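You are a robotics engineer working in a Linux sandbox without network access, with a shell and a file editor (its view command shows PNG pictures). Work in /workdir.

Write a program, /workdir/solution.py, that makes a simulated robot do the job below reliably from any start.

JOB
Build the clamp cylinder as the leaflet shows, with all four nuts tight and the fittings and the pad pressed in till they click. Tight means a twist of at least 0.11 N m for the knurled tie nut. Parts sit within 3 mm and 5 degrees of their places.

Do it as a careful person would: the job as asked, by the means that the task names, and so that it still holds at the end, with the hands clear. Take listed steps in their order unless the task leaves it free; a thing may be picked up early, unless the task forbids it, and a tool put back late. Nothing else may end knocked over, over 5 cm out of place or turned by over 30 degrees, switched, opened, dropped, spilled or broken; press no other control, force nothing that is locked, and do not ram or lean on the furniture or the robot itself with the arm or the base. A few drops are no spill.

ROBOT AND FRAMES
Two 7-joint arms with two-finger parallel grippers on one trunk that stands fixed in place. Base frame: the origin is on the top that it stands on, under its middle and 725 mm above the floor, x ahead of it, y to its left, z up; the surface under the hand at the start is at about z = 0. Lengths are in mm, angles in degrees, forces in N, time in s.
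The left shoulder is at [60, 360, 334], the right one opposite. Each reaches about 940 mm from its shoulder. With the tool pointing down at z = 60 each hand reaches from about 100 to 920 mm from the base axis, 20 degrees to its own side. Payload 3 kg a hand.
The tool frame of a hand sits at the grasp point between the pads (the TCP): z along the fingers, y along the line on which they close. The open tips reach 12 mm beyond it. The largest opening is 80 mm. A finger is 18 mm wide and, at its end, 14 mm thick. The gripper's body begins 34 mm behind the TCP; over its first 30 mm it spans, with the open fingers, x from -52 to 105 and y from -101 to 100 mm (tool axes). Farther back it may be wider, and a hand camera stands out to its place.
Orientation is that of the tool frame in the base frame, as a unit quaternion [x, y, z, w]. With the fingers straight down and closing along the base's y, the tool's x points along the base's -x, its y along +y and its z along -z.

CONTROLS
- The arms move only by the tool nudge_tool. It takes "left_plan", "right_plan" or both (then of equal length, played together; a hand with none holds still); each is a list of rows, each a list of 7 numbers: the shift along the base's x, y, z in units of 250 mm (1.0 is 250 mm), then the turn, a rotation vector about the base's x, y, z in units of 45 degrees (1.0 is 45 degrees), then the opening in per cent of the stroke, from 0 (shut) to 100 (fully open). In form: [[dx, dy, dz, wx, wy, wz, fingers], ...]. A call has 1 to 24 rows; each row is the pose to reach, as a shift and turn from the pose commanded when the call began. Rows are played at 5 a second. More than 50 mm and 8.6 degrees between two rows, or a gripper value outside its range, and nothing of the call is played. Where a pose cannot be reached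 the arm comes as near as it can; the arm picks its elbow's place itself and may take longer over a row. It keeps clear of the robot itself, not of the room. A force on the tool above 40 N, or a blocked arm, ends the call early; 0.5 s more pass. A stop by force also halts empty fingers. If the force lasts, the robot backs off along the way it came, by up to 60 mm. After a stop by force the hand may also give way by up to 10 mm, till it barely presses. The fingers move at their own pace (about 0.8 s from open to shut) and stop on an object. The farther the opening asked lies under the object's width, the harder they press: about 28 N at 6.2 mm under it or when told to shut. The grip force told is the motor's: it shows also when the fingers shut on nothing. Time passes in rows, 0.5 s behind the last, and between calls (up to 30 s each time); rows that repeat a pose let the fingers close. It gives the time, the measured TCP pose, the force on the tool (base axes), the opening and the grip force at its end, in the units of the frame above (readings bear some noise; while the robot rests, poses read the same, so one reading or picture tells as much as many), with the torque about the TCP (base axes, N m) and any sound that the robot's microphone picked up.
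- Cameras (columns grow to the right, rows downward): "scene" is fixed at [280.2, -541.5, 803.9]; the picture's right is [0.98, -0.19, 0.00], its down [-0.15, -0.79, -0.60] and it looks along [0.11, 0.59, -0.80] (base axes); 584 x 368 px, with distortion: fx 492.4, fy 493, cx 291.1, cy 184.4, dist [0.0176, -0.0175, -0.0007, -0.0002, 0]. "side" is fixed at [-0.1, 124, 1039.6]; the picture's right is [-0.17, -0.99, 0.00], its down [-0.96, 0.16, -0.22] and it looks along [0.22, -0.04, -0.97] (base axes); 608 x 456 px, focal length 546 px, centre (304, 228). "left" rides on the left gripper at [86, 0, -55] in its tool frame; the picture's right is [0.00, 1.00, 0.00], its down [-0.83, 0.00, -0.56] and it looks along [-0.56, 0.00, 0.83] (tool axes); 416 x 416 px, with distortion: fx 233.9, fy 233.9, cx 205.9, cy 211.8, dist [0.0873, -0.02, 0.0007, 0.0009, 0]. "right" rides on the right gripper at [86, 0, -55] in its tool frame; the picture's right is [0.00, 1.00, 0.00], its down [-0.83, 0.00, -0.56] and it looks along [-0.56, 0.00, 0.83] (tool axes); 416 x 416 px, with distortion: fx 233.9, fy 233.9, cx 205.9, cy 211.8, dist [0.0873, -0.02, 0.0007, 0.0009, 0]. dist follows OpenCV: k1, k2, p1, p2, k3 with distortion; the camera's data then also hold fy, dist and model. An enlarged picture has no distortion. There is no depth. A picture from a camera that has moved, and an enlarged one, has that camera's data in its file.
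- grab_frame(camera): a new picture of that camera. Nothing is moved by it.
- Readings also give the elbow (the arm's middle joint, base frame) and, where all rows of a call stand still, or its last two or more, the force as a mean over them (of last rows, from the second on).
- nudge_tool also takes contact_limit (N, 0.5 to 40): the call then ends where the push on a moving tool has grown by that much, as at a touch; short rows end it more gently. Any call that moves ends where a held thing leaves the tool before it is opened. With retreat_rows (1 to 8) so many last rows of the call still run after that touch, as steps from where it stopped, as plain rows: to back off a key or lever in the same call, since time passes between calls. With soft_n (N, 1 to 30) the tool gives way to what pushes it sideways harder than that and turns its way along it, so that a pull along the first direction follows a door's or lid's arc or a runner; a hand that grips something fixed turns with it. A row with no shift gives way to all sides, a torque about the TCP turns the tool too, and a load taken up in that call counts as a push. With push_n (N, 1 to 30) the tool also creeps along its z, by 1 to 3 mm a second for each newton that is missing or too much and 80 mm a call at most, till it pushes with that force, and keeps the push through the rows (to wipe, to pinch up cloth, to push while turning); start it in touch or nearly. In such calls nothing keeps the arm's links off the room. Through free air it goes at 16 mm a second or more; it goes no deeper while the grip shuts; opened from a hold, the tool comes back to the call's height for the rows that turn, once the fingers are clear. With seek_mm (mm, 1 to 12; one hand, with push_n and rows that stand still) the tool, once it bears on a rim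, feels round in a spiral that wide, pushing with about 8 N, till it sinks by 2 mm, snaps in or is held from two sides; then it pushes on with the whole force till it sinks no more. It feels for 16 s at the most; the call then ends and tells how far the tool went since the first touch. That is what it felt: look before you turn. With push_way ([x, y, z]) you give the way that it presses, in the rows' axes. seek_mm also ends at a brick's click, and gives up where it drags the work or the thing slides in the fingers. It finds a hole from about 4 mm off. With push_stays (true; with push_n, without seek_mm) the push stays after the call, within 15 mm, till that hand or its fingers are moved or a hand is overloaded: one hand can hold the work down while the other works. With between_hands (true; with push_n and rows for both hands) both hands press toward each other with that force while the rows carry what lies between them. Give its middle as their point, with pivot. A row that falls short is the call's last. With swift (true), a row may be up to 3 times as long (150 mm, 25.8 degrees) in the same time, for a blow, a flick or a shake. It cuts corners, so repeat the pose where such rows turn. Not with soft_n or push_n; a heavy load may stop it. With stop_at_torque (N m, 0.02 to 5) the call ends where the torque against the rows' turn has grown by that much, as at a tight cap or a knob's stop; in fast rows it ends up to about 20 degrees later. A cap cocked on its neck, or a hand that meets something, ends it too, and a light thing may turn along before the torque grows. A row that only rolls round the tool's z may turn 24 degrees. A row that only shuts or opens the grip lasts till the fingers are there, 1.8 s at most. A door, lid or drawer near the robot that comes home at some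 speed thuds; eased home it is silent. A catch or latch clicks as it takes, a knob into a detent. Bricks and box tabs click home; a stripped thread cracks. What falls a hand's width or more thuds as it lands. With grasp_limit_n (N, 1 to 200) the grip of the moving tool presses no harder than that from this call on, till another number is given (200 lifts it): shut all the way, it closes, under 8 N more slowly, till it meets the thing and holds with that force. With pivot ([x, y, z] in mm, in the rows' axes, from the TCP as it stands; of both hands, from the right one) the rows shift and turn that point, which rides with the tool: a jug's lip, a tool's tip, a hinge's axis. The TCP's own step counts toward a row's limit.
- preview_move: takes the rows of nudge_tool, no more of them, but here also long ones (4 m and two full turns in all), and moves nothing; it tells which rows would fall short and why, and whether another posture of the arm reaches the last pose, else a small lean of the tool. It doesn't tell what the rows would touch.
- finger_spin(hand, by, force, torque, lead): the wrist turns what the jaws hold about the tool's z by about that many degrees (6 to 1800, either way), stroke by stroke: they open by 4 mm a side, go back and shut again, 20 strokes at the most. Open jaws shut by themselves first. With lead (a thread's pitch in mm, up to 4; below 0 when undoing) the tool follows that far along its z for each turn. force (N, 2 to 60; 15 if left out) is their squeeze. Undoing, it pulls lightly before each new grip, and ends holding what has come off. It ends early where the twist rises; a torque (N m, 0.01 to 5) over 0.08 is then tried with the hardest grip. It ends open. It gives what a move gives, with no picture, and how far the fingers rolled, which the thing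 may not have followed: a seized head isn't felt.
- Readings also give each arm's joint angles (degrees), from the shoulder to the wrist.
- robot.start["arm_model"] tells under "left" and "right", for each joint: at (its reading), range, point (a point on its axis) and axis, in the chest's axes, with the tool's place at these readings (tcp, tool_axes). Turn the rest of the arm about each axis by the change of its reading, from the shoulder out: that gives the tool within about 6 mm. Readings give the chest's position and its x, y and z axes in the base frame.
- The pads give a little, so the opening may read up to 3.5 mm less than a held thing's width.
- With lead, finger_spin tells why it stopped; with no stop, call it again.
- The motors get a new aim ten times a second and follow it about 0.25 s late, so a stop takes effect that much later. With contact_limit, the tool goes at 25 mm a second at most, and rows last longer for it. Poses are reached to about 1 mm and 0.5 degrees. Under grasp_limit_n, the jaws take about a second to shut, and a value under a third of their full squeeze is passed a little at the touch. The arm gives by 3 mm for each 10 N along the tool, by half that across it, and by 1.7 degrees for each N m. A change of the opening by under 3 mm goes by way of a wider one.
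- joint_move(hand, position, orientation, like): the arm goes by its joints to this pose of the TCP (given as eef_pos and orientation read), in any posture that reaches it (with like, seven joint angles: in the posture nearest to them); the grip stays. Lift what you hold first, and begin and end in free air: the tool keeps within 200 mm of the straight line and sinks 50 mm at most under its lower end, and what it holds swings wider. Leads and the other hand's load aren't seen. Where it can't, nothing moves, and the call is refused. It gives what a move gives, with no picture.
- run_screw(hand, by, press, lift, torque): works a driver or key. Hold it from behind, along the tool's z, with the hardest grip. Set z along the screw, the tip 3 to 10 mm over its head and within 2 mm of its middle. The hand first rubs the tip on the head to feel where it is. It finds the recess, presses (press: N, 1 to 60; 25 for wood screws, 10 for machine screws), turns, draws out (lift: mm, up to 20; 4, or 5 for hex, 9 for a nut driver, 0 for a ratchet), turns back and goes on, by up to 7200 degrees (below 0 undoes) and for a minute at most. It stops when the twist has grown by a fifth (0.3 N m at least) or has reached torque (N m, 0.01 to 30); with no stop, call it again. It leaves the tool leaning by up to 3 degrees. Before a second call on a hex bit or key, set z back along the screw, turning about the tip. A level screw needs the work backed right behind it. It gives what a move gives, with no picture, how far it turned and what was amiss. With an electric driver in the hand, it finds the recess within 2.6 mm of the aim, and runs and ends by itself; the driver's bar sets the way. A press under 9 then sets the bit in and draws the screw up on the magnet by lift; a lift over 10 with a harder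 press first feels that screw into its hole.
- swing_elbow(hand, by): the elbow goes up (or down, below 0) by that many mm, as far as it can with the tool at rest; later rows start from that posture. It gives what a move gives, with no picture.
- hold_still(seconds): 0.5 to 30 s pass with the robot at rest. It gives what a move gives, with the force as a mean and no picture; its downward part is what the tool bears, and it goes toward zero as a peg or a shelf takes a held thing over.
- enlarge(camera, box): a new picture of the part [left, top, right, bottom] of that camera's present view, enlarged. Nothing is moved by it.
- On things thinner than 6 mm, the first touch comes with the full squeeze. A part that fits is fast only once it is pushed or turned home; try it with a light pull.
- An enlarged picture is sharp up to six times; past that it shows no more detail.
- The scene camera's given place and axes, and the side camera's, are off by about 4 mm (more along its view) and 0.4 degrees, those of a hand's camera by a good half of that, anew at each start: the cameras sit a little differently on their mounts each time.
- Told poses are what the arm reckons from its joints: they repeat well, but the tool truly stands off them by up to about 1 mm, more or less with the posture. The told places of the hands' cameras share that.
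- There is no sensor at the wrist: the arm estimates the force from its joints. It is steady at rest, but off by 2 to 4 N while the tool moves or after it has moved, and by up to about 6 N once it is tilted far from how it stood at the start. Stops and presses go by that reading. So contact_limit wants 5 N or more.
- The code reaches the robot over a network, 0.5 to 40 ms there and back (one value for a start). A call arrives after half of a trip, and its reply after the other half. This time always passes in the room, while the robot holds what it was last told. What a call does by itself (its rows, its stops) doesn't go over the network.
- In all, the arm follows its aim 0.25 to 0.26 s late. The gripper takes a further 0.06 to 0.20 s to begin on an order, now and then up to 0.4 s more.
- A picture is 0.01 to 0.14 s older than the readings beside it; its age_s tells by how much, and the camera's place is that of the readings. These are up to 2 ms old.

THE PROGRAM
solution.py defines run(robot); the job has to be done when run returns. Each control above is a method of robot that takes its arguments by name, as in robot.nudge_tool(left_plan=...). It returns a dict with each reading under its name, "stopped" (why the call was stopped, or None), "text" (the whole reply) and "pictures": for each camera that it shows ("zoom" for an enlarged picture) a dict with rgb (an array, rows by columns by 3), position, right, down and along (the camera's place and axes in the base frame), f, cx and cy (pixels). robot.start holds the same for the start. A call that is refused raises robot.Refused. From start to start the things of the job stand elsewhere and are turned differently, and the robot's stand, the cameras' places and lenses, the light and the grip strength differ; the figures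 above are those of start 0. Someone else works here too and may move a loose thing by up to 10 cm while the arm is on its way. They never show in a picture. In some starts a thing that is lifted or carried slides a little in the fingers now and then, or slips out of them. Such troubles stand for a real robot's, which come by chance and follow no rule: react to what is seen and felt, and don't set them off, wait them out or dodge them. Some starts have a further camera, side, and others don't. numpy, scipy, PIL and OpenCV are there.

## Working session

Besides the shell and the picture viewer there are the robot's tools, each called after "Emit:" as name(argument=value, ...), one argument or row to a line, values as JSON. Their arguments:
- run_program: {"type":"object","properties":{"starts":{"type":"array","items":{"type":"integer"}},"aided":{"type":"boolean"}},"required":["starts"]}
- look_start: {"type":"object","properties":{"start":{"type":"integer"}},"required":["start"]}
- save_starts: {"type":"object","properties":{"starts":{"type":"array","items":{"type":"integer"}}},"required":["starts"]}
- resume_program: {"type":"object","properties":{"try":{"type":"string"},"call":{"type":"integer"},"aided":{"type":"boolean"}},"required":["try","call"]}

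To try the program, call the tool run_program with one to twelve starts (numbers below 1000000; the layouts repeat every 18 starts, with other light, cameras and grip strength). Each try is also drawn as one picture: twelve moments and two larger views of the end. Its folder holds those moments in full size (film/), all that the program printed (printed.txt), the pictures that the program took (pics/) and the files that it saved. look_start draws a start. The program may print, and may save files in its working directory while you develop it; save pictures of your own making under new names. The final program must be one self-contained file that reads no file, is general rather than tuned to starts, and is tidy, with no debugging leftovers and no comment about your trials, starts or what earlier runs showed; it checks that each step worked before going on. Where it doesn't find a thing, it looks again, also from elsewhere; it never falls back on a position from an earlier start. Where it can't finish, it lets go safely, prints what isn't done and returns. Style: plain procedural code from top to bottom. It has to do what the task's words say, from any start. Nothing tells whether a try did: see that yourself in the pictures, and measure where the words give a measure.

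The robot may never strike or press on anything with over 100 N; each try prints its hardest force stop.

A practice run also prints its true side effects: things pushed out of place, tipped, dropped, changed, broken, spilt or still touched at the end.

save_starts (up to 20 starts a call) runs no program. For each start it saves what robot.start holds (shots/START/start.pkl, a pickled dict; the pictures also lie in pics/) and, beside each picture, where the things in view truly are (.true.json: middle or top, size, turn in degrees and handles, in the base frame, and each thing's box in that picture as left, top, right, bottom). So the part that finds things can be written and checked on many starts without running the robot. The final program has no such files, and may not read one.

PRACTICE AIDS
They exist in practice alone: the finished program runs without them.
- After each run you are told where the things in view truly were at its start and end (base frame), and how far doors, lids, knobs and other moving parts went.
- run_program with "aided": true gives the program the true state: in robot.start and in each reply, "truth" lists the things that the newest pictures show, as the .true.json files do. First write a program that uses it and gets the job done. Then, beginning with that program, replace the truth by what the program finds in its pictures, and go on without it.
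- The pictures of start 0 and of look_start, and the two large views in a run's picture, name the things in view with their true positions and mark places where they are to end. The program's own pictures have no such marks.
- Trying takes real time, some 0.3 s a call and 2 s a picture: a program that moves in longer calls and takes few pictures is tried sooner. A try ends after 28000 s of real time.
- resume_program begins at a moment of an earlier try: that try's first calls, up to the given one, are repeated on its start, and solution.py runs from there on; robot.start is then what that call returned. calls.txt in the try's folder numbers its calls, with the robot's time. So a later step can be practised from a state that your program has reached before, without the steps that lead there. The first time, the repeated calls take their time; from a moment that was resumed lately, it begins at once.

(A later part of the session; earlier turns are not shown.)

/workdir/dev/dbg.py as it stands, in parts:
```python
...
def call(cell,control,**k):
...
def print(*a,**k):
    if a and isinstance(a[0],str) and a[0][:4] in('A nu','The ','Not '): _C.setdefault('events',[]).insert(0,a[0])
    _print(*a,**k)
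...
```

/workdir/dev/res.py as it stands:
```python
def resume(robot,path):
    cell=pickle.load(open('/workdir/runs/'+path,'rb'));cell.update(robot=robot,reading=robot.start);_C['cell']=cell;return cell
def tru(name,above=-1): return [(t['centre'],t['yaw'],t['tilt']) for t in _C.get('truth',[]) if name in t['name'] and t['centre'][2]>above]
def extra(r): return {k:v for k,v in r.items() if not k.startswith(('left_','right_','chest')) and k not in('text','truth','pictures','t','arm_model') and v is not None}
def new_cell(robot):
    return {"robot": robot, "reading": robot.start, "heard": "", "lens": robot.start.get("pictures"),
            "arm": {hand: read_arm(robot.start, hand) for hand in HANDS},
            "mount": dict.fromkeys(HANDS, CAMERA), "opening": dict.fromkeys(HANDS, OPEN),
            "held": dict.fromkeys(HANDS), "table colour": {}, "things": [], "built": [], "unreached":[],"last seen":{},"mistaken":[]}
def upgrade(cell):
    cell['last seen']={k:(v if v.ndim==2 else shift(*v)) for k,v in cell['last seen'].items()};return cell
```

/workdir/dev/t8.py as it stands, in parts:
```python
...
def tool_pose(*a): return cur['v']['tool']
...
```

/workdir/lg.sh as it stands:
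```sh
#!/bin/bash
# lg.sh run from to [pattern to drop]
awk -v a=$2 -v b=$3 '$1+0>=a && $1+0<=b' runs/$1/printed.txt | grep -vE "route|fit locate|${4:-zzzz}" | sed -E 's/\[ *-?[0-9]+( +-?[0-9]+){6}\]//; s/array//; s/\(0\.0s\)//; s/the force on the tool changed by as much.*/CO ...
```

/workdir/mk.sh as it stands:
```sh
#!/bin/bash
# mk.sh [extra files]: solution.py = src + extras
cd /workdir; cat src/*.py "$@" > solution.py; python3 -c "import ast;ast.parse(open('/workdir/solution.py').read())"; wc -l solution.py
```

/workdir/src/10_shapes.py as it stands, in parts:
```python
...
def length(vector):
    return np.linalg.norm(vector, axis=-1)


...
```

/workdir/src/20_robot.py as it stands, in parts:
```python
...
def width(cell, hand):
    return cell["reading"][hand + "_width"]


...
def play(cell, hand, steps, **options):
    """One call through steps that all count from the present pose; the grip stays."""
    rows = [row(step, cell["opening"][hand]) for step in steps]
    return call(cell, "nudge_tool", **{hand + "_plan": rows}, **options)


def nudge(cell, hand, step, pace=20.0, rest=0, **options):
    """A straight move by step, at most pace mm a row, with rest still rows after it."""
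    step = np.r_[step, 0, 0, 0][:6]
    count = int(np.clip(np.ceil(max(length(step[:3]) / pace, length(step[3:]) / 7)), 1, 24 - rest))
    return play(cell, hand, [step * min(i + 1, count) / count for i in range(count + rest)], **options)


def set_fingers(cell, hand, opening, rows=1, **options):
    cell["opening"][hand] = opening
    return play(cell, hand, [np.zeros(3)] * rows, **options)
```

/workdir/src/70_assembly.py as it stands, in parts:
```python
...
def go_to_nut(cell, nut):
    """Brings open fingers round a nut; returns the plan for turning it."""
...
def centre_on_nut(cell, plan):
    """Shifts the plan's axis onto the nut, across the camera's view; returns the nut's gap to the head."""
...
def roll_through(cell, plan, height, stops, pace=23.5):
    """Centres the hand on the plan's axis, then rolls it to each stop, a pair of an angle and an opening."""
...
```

```bash
cd /workdir && ./lg.sh 037_start114 1010 2000 "recognise.*None|fit_in_views|fit find_rest|leaflet|fit centre" | grep -E "torque|gap" | sed -E 's/\[[^]]*\] F \[[^]]*\]//' | cut -c1-100; ls dev; for r in 013 014 015 016 017 020 021 024; do echo == $r; grep -iE "moment|torque|twist| M " runs/${r}_*/printed.txt | tail -6 | tr -s ' ' | cut -c1-200; done
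```

```text
1010.7 centre_on_nut gap 0.16 axis [215.2 40.8 108.8] (0.9s)
1016.0 centre_on_nut gap -0.01 axis [215.1 40.7 108.8] (0.9s)
1017.5 centre_on_nut gap -0.08 axis [215. 40.4 108.8] (0.8s)
1019.8 #113 r nudge 7 {'stop_at_torque': 0.039999999999999925}  w 13.6 20.4 row 2: the torque grew b
1025.7 #115 r nudge 7 {'stop_at_torque': 0.07999999999999996}  w 14.5 20.3 
1030.3 #117 r nudge 7 {'stop_at_torque': 0.08999999999999997}  w 14.5 20.3 
1036.3 #119 r nudge 7 {'stop_at_torque': 0.20999999999999994}  w 14.2 19.7 
1041.5 #121 r nudge 7 {'stop_at_torque': 0.24999999999999994}  w 14.2 20.0 row 7: the torque grew by
1046.1 #123 r nudge 7 {'stop_at_torque': 0.22999999999999995}  w 13.6 19.7 row 5: the torque grew by
1052.3 #125 r nudge 7 {'stop_at_torque': 0.16999999999999996}  w 14.5 20.1 
1056.0 #127 r nudge 7 {'stop_at_torque': 0.039999999999999925}  w 14.5 19.9 row 2: the torque grew b
1061.0 #129 r nudge 7 {'stop_at_torque': 0.13999999999999996}  w 14.5 20.3 
1066.5 #131 r nudge 7 {'stop_at_torque': 0.18999999999999995}  w 14.5 20.3 
1071.7 #133 r nudge 7 {'stop_at_torque': 0.08999999999999997}  w 14.5 20.1 
1077.1 #135 r nudge 7 {'stop_at_torque': 0.09999999999999992}  w 14.5 19.8 
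1080.8 #137 r nudge 7 {'stop_at_torque': 0.02999999999999997}  w 14.2 19.2 row 2: the torque grew by
1085.9 #139 r nudge 7 {'stop_at_torque': 0.17999999999999994}  w 13.6 20.4 row 6: the torque grew by
1090.7 #141 r nudge 7 {'stop_at_torque': 0.21999999999999995}  w 14.5 19.7 
1094.9 #143 r nudge 7 {'stop_at_torque': 0.11999999999999994}  w 13.6 19.4 row 5: the torque grew by
1099.5 #145 r nudge 7 {'stop_at_torque': 0.20999999999999994}  w 13.6 19.4 row 5: the torque grew by
1105.5 #147 r nudge 7 {'stop_at_torque': 0.32999999999999996}  w 14.2 19.6 row 7: the torque grew by
P.pkl
base0.py
core.py
d0.py
dbg.py
drop.py
e10.py
e11.py
e12.py
e13.py
e15.py
e16.py
e17.py
e18.py
e20.py
e22.py
e24.py
e30.py
e36.py
e8.py
e9.py
ed.py
exp.py
m1.py
m2.py
m3.py
m4.py
m5.py
meas.py
mkset.py
p1.py
res.py
show.py
show2.py
state.pkl
state007.pkl
state012.pkl
t1.py
t10.py
t11.py
t12.py
t13.py
t14.py
t15.py
t16.py
t2.py
t3.py
t4.py
t5.py
t6.py
t7.py
t8.py
t9.py
== 013
half 181.1 [245.2, -93.7, 130.1] F [-0.8, 1.7, -0.3] M [-0.13, -0.29, 0.0] w 14.0 31.3 
strokes 187.8 [245.1, -92.7, 126.8] F [1.7, 0.8, 0.8] M [0.01, 0.18, -0.06] w 22.4 0.1 {'stopped': 'stopped in row 10 (right hand): the torque grew by the amount asked; the commanded pose is now the m
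 open 188.6 [245.1, -92.7, 126.9] F [1.8, 0.6, 1.3] M [0.07, 0.18, -0.07] w 22.4 0.0 
strokes 194.6 [245.5, -92.4, 126.6] F [-0.3, 1.4, -0.2] M [-0.07, -0.15, 0.0] w 13.5 30.7 {'stopped': 'stopped in row 14 (right hand): the torque grew by the amount asked; the commanded pose is now th
 open 195.5 [245.5, -92.4, 126.5] F [-1.1, 0.1, 0.1] M [0.09, -0.19, 0.03] w 22.4 0.0 
 call(cell,'nudge_tool',right_plan=rows,stop_at_torque=0.2);show(cell,h,'strokes');st=cell['reading']['stopped']
== 014
strokes 304.3 [245.1, -91.1, 126.7] F [1.8, -5.1, 0.4] M [-0.05, -0.24, -0.01] w 13.2 30.5 
 open 305.8 [245.1, -91.2, 126.6] F [-0.3, 0.3, -0.7] M [0.09, -0.33, -0.07] w 22.4 0.1 
strokes 312.5 [245.8, -92.6, 127.1] F [0.8, -5.3, -0.6] M [-0.09, -0.06, 0.05] w 13.2 31.1 
 open 313.9 [245.7, -92.7, 127.0] F [-0.6, 1.6, -0.4] M [-0.04, 0.03, -0.02] w 22.4 0.0 
strokes 320.4 [246.4, -93.5, 127.4] F [3.5, -10.5, -1.0] M [-0.18, -0.34, 0.07] w 13.2 30.8 
 open 322.3 [245.9, -94.2, 126.9] F [-1.4, 1.4, -1.0] M [-0.02, -0.17, -0.04] w 22.1 0.0 
== 015
 shut 270.6 [230.9, -98.4, 127.2] F [2.1, 0.2, -2.2] M [0.01, -0.13, -0.01] w 13.2 31.1 
 turned 272.5 [229.9, -96.5, 127.1] F [-3.5, 5.4, -0.2] M [0.04, -0.31, -0.14] w 13.2 31.6 
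 open 276.0 [229.9, -96.5, 127.1] F [0.1, 0.8, -0.3] M [-0.02, -0.3, -0.14] w 20.2 0.0 
 shut 278.7 [230.2, -98.6, 127.4] F [2.3, -1.6, 0.3] M [0.0, 0.02, -0.1] w 13.2 30.6 
 turned 280.6 [228.8, -96.9, 127.3] F [-3.2, 4.0, -0.2] M [0.19, -0.24, -0.06] w 13.2 31.1 
 open 283.9 [228.9, -97.0, 127.2] F [-0.1, 0.6, -0.6] M [0.13, -0.26, -0.09] w 20.2 0.3 
== 016
 shut 288.6 [235.6, -97.7, 127.0] F [-3.3, 1.3, 0.3] M [0.01, -0.15, -0.13] w 13.2 30.7 
 turned 290.1 [236.6, -96.7, 126.9] F [2.9, 4.7, -0.5] M [0.05, -0.22, 0.09] w 13.2 31.1 
 open 291.4 [236.6, -96.6, 126.9] F [0.3, 0.2, 0.0] M [0.04, -0.27, -0.07] w 20.2 0.0 
 shut 294.5 [235.9, -97.5, 126.8] F [-1.3, 1.1, -2.3] M [0.1, -0.1, -0.07] w 13.2 30.7 
 turned 296.0 [235.5, -97.0, 126.6] F [-2.5, 3.6, -0.5] M [0.19, -0.22, 0.12] w 13.2 31.0 
 open 297.3 [235.5, -97.0, 126.6] F [0.2, 1.1, -0.6] M [-0.02, -0.24, -0.01] w 20.2 0.0 
== 017
 sink -2 226.5 [269.8, -77.5, 158.8] F [1.1, 1.2, 1.0] M [0.01, -0.06, 0.03] w 24.6 30.8 {'stopped': "stopped in row 6 (right hand): the force on the tool changed by as much as was asked; the commande
 seek 232.0 [270.0, -78.5, 148.8] F [1.5, 0.2, 1.3] M [0.0, -0.06, -0.05] w 24.6 31.2 {'stopped': 'stopped in row 2 (right hand): it sank and bears again, or is held from two sides; the commanded pose
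 sink -12 234.4 [270.4, -77.8, 149.3] F [0.6, -0.4, 2.4] M [-0.01, -0.13, -0.09] w 24.6 31.5 {'stopped': "stopped in row 5 (right hand): the force on the tool changed by as much as was asked; the comm
 sink -12 237.2 [270.1, -78.3, 148.9] F [0.5, 0.0, 4.2] M [-0.02, -0.07, -0.12] w 24.6 31.2 {'stopped': "stopped in row 6 (right hand): the force on the tool changed by as much as was asked; the comma
 sink -12 240.3 [270.4, -77.8, 148.0] F [0.1, 1.7, 0.5] M [0.14, 0.15, -0.01] w 24.6 31.1 {'stopped': "stopped in row 8 (right hand): the force on the tool changed by as much as was asked; the command
 sink -12 243.8 [271.1, -78.9, 147.0] F [-0.6, 1.6, 3.9] M [-0.02, -0.1, 0.05] w 24.6 30.8 {'stopped': "stopped in row 10 (right hand): the force on the tool changed by as much as was asked; the comma
== 020
== 021
 489.4 #80 l nudge 5 [245.8, -92.0, 127.0] F [-1.8, 0.1, -1.4] w 13.8 30.6 [ 66 10 1 139 0 29 -64] row 2 (left hand): the torque grew by the amount asked; the commanded pose is now the measured one
RES stop 0 0.12 0.01 -0.03 -0.07 18 stopped in row 2 (left hand): the torque grew by the amount asked; the commanded pose is now the measured one [([244.0, -93.0, 117.0], 129.0, 0)]
 495.1 #84 l nudge 5 [245.4, -92.7, 126.7] F [0.9, -2.0, -0.9] w 13.2 30.5 [ 60 11 7 139 -2 29 -97] row 5 (left hand): the torque grew by the amount asked; the commanded pose is now the measured one
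RES stop 0 0.2 0.04 0.12 0.07 -17 stopped in row 5 (left hand): the torque grew by the amount asked; the commanded pose is now the measured one [([244.0, -93.0, 117.0], 128.0, 0)]
== 024
 520.4 #99 l nudge 5 [245.4, -92.8, 126.6] F [-0.2, -0.2, -0.2] w 13.5 31.0 [ 48 11 18 139 -7 29 -56] row 2 (left hand): the torque grew by the amount asked; the commanded pose is now the measured one
 524.5 #103 l nudge 5 [245.4, -92.9, 126.6] F [-1.9, -1.7, 1.2] w 13.5 30.9 [ 47 11 19 139 -7 29 -61] row 2 (left hand): the torque grew by the amount asked; the commanded pose is now the measured one
 534.4 #112 l nudge 16 [245.9, -92.3, 126.7] F [-3.1, -0.2, 0.9] w 13.2 30.9 [ 46 11 20 139 -8 29 -57] row 3 (left hand): the torque grew by the amount asked; the commanded pose is now the measured on
 538.8 #116 l nudge 16 [245.0, -93.1, 126.6] F [-2.6, 0.8, 0.1] w 13.2 30.8 [ 46 11 20 139 -8 29 -58] row 3 (left hand): the torque grew by the amount asked; the commanded pose is now the measured one
 543.7 #120 l nudge 16 [245.0, -93.2, 126.5] F [-0.8, -0.2, 0.8] w 13.5 31.2 [ 45 12 21 139 -8 29 -62] row 4 (left hand): the torque grew by the amount asked; the commanded pose is now the measured on
 557.0 #128 l nudge 16 [245.5, -92.6, 127.5] F [-2.1, 2.8, 4.3] w 13.2 30.7 [ 44 11 22 139 -8 29 -58] row 3 (left hand): the torque grew by the amount asked; the commanded pose is now the measured one
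```

```bash
cd /workdir && cat dev/e20.py | head -50; grep RES runs/020*/printed.txt runs/021*/printed.txt | cut -c1-170 | head -50
```

```text
def _run(robot):
    cell=resume(robot,'019_start13/cell_220.pkl');h='left';cell['opening'][h]=20
    plan=plan_turning(cell,cell['built'][-1]);plan['axis'][:3,3]=[245.6,-92.5,109.9];plan['nut']['at']=plan['nut']['at']-[0,0,5.6]
    M=lambda:cell['reading'][h+'_moment'][2]
    def rollto(a,n,**k):
        a0=step_between(plan['axis'],tool_pose(cell,h))[5]
        return play(cell,h,[[0,0,0,0,0,(a-a0)*(i+1)/n] for i in range(n)],**k)
    roll_through(cell,plan,23,[(24,20)])
    for lim in (5,5,5,5,5,8,8,12,12,16,16,22,22,200,200):
        roll_through(cell,plan,17,[(24,20)]);set_fingers(cell,h,0,grasp_limit_n=lim);m0=M();g=cell['reading'][h+'_grip_force']
        rollto(-24,4);m1=M();set_fingers(cell,h,20,grasp_limit_n=200)
        print('RES lim',lim,g,m0,m1,M(),tru('nut',50),tru('foot'))
    for op in (20,0):
      for th in (0.12,0.2,0.3,0.45):
        roll_through(cell,plan,17,[(28,20),(20,20)]);set_fingers(cell,h,op);m0=M()
        r=rollto(-20,5,stop_at_torque=th);m1=M();a=step_between(plan['axis'],tool_pose(cell,h))[5];set_fingers(cell,h,20)
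        print('RES stop',op,th,m0,m1,M(),round(a),(r['stopped'] or '')[:130],tru('nut',50))
    for th in (0.15,0.3,0.5):
        roll_through(cell,plan,17,[(15,20)])
        r=call(cell,'finger_spin',hand=h,by=30,force=60,torque=th,lead=1)
        print('RES spin',th,extra(r),round(step_between(plan['axis'],tool_pose(cell,h))[5]),tru('nut',50),tru('foot'))
    for lim in (6,10):
        roll_through(cell,plan,22,[(0,20)]);set_fingers(cell,h,0,grasp_limit_n=lim);o=[cell['reading'][h+'_grip_force'],force(cell,h)[2]]
        for k in range(2): nudge(cell,h,[0,0,-4],1);o+=[tool_pose(cell,h)[2,3],force(cell,h)[2]]
        set_fingers(cell,h,20,grasp_limit_n=200);print('RES slide',np.array(o),force(cell,h),tool_pose(cell,h)[2,3])
runs/020_start13/printed.txt:RES lim 5 5.6 0.1 0.1 0.12 [([244.0, -93.0, 117.0], -107.0, 0)] [([270.0, -78.0, 60.0], 165.0, 0)]
runs/020_start13/printed.txt:RES lim 5 3.6 0.03 0.13 0.16 [([244.0, -93.0, 117.0], -151.0, 0)] [([270.0, -78.0, 60.0], 165.0, 0)]
runs/020_start13/printed.txt:RES lim 5 2.9 0.07 0.15 0.15 [([244.0, -93.0, 117.0], 177.0, 0)] [([270.0, -78.0, 60.0], 165.0, 0)]
runs/021_start13/printed.txt:RES lim 5 5.6 0.08 0.04 0.13 [([244.0, -93.0, 117.0], -107.0, 0)] [([270.0, -78.0, 60.0], 165.0, 0)]
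runs/021_start13/printed.txt:RES lim 5 3.7 0.01 -0.01 0.01 [([244.0, -93.0, 117.0], -151.0, 0)] [([270.0, -78.0, 60.0], 165.0, 0)]
runs/021_start13/printed.txt:RES lim 5 3.4 0.01 -0.01 0.02 [([244.0, -93.0, 117.0], 176.0, 0)] [([270.0, -78.0, 60.0], 165.0, 0)]
runs/021_start13/printed.txt:RES lim 5 5.8 0.18 -0.01 -0.02 [([244.0, -93.0, 117.0], 172.0, 0)] [([270.0, -78.0, 60.0], 165.0, 0)]
runs/021_start13/printed.txt:RES lim 5 6.6 0.01 0.11 0.01 [([244.0, -93.0, 117.0], 169.0, 0)] [([270.0, -78.0, 60.0], 165.0, 0)]
runs/021_start13/printed.txt:RES lim 8 8.3 0.0 0.02 0.03 [([244.0, -93.0, 117.0], 165.0, 0)] [([270.0, -78.0, 60.0], 165.0, 0)]
runs/021_start13/printed.txt:RES lim 8 8.2 0.08 0.04 0.09 [([244.0, -93.0, 117.0], 163.0, 0)] [([270.0, -78.0, 60.0], 165.0, 0)]
runs/021_start13/printed.txt:RES lim 12 12.3 -0.04 -0.14 -0.12 [([244.0, -93.0, 117.0], 161.0, 0)] [([270.0, -78.0, 60.0], 165.0, 0)]
runs/021_start13/printed.txt:RES lim 12 11.9 -0.05 -0.03 0.01 [([244.0, -93.0, 117.0], 159.0, 0)] [([270.0, -78.0, 60.0], 165.0, 0)]
runs/021_start13/printed.txt:RES lim 16 14.4 -0.09 0.08 0.07 [([244.0, -93.0, 117.0], 155.0, 0)] [([270.0, -78.0, 60.0], 165.0, 0)]
runs/021_start13/printed.txt:RES lim 16 15.3 0.21 -0.09 -0.06 [([244.0, -93.0, 117.0], 154.0, 0)] [([270.0, -78.0, 60.0], 165.0, 0)]
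runs/021_start13/printed.txt:RES lim 22 16.8 -0.06 0.07 0.16 [([244.0, -93.0, 117.0], 151.0, 0)] [([270.0, -78.0, 60.0], 165.0, 0)]
runs/021_start13/printed.txt:RES lim 22 18.2 0.08 -0.05 -0.04 [([244.0, -93.0, 117.0], 151.0, 0)] [([270.0, -78.0, 60.0], 165.0, 0)]
runs/021_start13/printed.txt:RES lim 200 31.1 -0.02 0.04 -0.02 [([244.0, -93.0, 117.0], 134.0, 0)] [([270.0, -78.0, 60.0], 165.0, 0)]
runs/021_start13/printed.txt:RES lim 200 31.2 0.14 0.14 0.01 [([244.0, -93.0, 117.0], 130.0, 0)] [([270.0, -78.0, 60.0], 165.0, 0)]
runs/021_start13/printed.txt:RES stop 20 0.12 0.12 0.12 0.13 -20  [([244.0, -93.0, 117.0], 130.0, 0)]
runs/021_start13/printed.txt:RES stop 20 0.2 0.17 -0.07 -0.03 -20  [([244.0, -93.0, 117.0], 130.0, 0)]
runs/021_start13/printed.txt:RES stop 20 0.3 0.1 0.14 0.12 -20  [([244.0, -93.0, 117.0], 130.0, 0)]
runs/021_start13/printed.txt:RES stop 20 0.45 0.01 0.14 0.11 -20  [([244.0, -93.0, 117.0], 130.0, 0)]
runs/021_start13/printed.txt:RES stop 0 0.12 0.01 -0.03 -0.07 18 stopped in row 2 (left hand): the torque grew by the amount asked; the commanded pose is now the measured
runs/021_start13/printed.txt:RES stop 0 0.2 0.04 0.12 0.07 -17 stopped in row 5 (left hand): the torque grew by the amount asked; the commanded pose is now the measured o
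runs/021_start13/printed.txt:RES stop 0 0.3 0.13 0.18 0.0 -20  [([244.0, -93.0, 117.0], 126.0, 0)]
runs/021_start13/printed.txt:RES stop 0 0.45 0.12 0.22 -0.01 -20  [([244.0, -93.0, 117.0], 125.0, 0)]
runs/021_start13/printed.txt:RES spin 0.15 {'fingers rolled': 30.0, 'strokes': 1} -15 [([244.0, -93.0, 117.0], 125.0, 0)] [([270.0, -79.0, 60.0], 165.0, 0)]
runs/021_start13/printed.txt:RES spin 0.3 {'fingers rolled': 30.0, 'strokes': 1} -15 [([244.0, -94.0, 117.0], 125.0, 0)] [([270.0, -79.0, 60.0], 165.0, 0)]
runs/021_start13/printed.txt:RES spin 0.5 {'fingers rolled': 30.0, 'strokes': 1} -15 [([244.0, -94.0, 117.0], 125.0, 0)] [([270.0, -79.0, 60.0], 165.0, 0)]
runs/021_start13/printed.txt:RES slide [  3.8  -0.4 130.2   6.3 124.3   3.7] [-0.3  0.9  0.7] 123.4
runs/021_start13/printed.txt:RES slide [  7.7   0.  130.8   4.9 130.6  14.7] [-1.2  0.2 -0.3] 130.6
```

```bash
cd /workdir && cat > dev/e38.py <<'E'
def _run(robot):
    cell=upgrade(resume(robot,'035_start114/cell_584.pkl'))
    plan=go_to_nut(cell,cell['built'][8]);h=plan['hand']
    M=lambda:cell['reading'][h+'_moment'][2]
    def yaw():
        r=robot.grab_frame(camera=h);return [t['yaw'] for t in r['truth'] if 'nut' in t['name'] and length(t['centre'][:2]-plan['axis'][:2,3])<9]
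    for a in (46,-46): roll_through(cell,plan,23,[(a,20)]);centre_on_nut(cell,plan)
    print('RES yaw',yaw())
    for height,pace in ((17,3),(17,7)):
      D=[]
      for k in range(12):
        roll_through(cell,plan,height,[(22,20),(22,0)],15);m0=M()
        n=int(44/pace);play(cell,h,[[0,0,0,0,0,-44*(i+1)/n] for i in range(n)]);m1=M();w=width(cell,h);set_fingers(cell,h,20);D.append((m0,m1,M(),w))
      D=np.array(D);print('RES',height,pace,'shut %.3f loaded %.3f open %.3f'%tuple(D[:,:3].mean(axis=0)),[round(x,2) for x in (D[:,1]-D[:,2]).tolist()],yaw())
    for k in range(2):
        roll_through(cell,plan,17,[(0,20),(0,0)],15);o=[(cell['reading'][h+'_grip_force'],cell['reading'][h+'_contact_force'][2])]
        for j in range(7): r=nudge(cell,h,[0,0,2.5],1.3);o.append((round(tool_pose(cell,h)[2,3],1).item(),cell['reading'][h+'_contact_force'][2]))
        set_fingers(cell,h,20);print('RES pull',o)
    for th in (0.11,0.13,0.15,0.18):
        roll_through(cell,plan,17,[(15,20)])
        r=call(cell,'finger_spin',hand=h,by=30,force=60,torque=th,lead=1)
        print('RES spin',th,extra(r),yaw())
E
./mk.sh dev/dbg.py dev/res.py dev/e38.py
```

```text
2139 solution.py
```

Emit:
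resume_program(
  try="035_start114",
  call=518,
  aided=true,
)

```text
start 114: the program ran to its end; ended at 1052 s after 114 calls; force stops 0; side effects: none; picture: runs/038_start114/film.png
truly, at the start (base frame, mm): cylinder foot middle [194.0, 62.0, 60.0], turned -176.0 degrees; barrel gasket middle [222.0, 220.0, 14.0], turned -128.0 degrees; cylinder barrel middle [93.0, 155.0, 30.0], turned 106.0 degrees; piston middle [467.0, 220.0, 50.0], turned 88.0 degrees; buffer ring middle [407.0, 363.0, 5.0], turned 118.0 degrees; cylinder head middle [100.0, -195.0, 10.0], turned 139.0 degrees; rod bush middle [311.0, -150.0, 11.0], turned -91.0 degrees; knurled tie nut middle [355.0, -46.0, 7.0], turned -3.0 degrees; knurled tie nut middle [532.0, -112.0, 7.0], turned -99.0 degrees; knurled tie nut middle [217.0, -171.0, 7.0], turned -105.0 degrees; knurled tie nut middle [234.0, -96.0, 7.0], turned 94.0 degrees; red air fitting middle [550.0, -48.0, 16.0], turned -10.0 degrees; blue air fitting middle [368.0, 203.0, 16.0], turned 25.0 degrees; pressure pad middle [439.0, 34.0, 9.0], turned 38.0 degrees; fitting block middle [445.0, -150.0, 10.0], turned -90.0 degrees; cylinder leaflet middle [629.0, 250.0, 133.0], turned -90.0 degrees
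truly, at the end (base frame, mm): cylinder foot middle [193.0, 62.0, 60.0], turned -177.0 degrees; barrel gasket middle [193.0, 63.0, 32.0], turned -107.0 degrees; cylinder barrel middle [193.0, 62.0, 64.0], turned 116.0 degrees; piston middle [193.0, 62.0, 90.0], turned 113.0 degrees; cylinder head middle [177.0, 61.0, 100.0], turned -177.0 degrees; rod bush middle [193.0, 62.0, 109.0], turned 175.0 degrees; knurled tie nut middle [173.0, 40.0, 117.0], turned -5.0 degrees; knurled tie nut middle [215.0, 42.0, 117.0], turned 100.0 degrees; knurled tie nut middle [171.0, 82.0, 117.0], turned 173.0 degrees; knurled tie nut middle [212.0, 84.0, 117.0], turned 94.0 degrees; red air fitting middle [550.0, -48.0, 16.0], turned -10.0 degrees; blue air fitting middle [368.0, 203.0, 16.0], turned 25.0 degrees; pressure pad middle [439.0, 34.0, 9.0], turned 38.0 degrees; gasket rest middle [222.0, 220.0, 6.0], turned -128.0 degrees; fitting block middle [445.0, -150.0, 10.0], turned -90.0 degrees
 7   4 146  -1  26 -76]  
1022.9    #103 r finge 0  [171.2, 81.9, 125.6] F [2.3, -1.3, 0.6] w 22.6 0.2 [ 71   7   4 146  -1  26 -75]  t the wrist rose to the torque asked for
RES spin 0.13 {'stopped': 'the twist at the wrist rose to the torque asked for', 'fingers rolled': 2.0, 'strokes': 2} [174.0]
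1024.3    #104 r nudge 2  [171.1, 82.0, 125.5] F [1.6, -0.9, 0.6] w 20.6 0.1 [ 70   7   4 146  -1  26 -76]  
1036.2    #105 r finge 0  [171.1, 81.7, 125.4] F [1.7, -1.0, -0.9] w 22.6 0.1 [ 70   7   5 146  -1  26 -72]  t the wrist rose to the torque asked for
RES spin 0.15 {'stopped': 'the twist at the wrist rose to the torque asked for', 'fingers rolled': 2.0, 'strokes': 2} [174.0]
1037.6    #106 r nudge 2  [171.2, 81.8, 125.3] F [1.0, -1.3, -0.3] w 20.6 0.0 [ 70   7   5 146  -1  26 -76]  
1051.5    #107 r finge 0  [171.1, 81.5, 126.5] F [1.4, -1.5, -1.0] w 22.0 0.1 [ 59   7  15 146  -4  26 -41]  
RES spin 0.18 {'fingers rolled': 30.0, 'strokes': 2} [173.0]
                                                                                                                                                                                                                                                                                                                                                                                                                                                                                                                                                                                                                                                                                                                                                                                                                                                                                                                                                                                                                                                                                                                                                                                                                                                                                                                                                                                                                                                                                                                                                            
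END t=1052 real=448 built=10 []
```

```bash
cd /workdir && grep RES runs/038*/printed.txt | cut -c1-330
```

```text
RES yaw [178.0]
RES 17 3 shut 0.168 loaded 0.222 open 0.253 [-0.05, 0.02, -0.03, -0.04, -0.08, -0.01, -0.07, -0.04, 0.0, -0.03, -0.06, 0.01] [174.0]
RES 17 7 shut 0.209 loaded 0.166 open 0.214 [-0.1, -0.05, -0.04, 0.01, -0.06, -0.03, -0.07, -0.02, -0.07, -0.02, -0.07, -0.06] [173.0]
RES pull [(20.4, 1.6), (126.0, -7.7), (127.4, -11.9), (130.3, -12.4), (142.5, 0.8), (144.8, -0.7), (146.6, -0.3), (149.4, -0.6)]
RES pull [(20.2, -0.1), (125.6, -5.9), (126.4, -10.9), (129.6, -13.3), (131.9, -13.5), (140.5, -0.2), (142.8, -1.7), (144.8, -1.1)]
RES spin 0.11 {'stopped': 'the twist at the wrist rose to the torque asked for', 'fingers rolled': 2.0, 'strokes': 2} [173.0]
RES spin 0.13 {'stopped': 'the twist at the wrist rose to the torque asked for', 'fingers rolled': 2.0, 'strokes': 2} [174.0]
RES spin 0.15 {'stopped': 'the twist at the wrist rose to the torque asked for', 'fingers rolled': 2.0, 'strokes': 2} [174.0]
RES spin 0.18 {'fingers rolled': 30.0, 'strokes': 2} [173.0]
```

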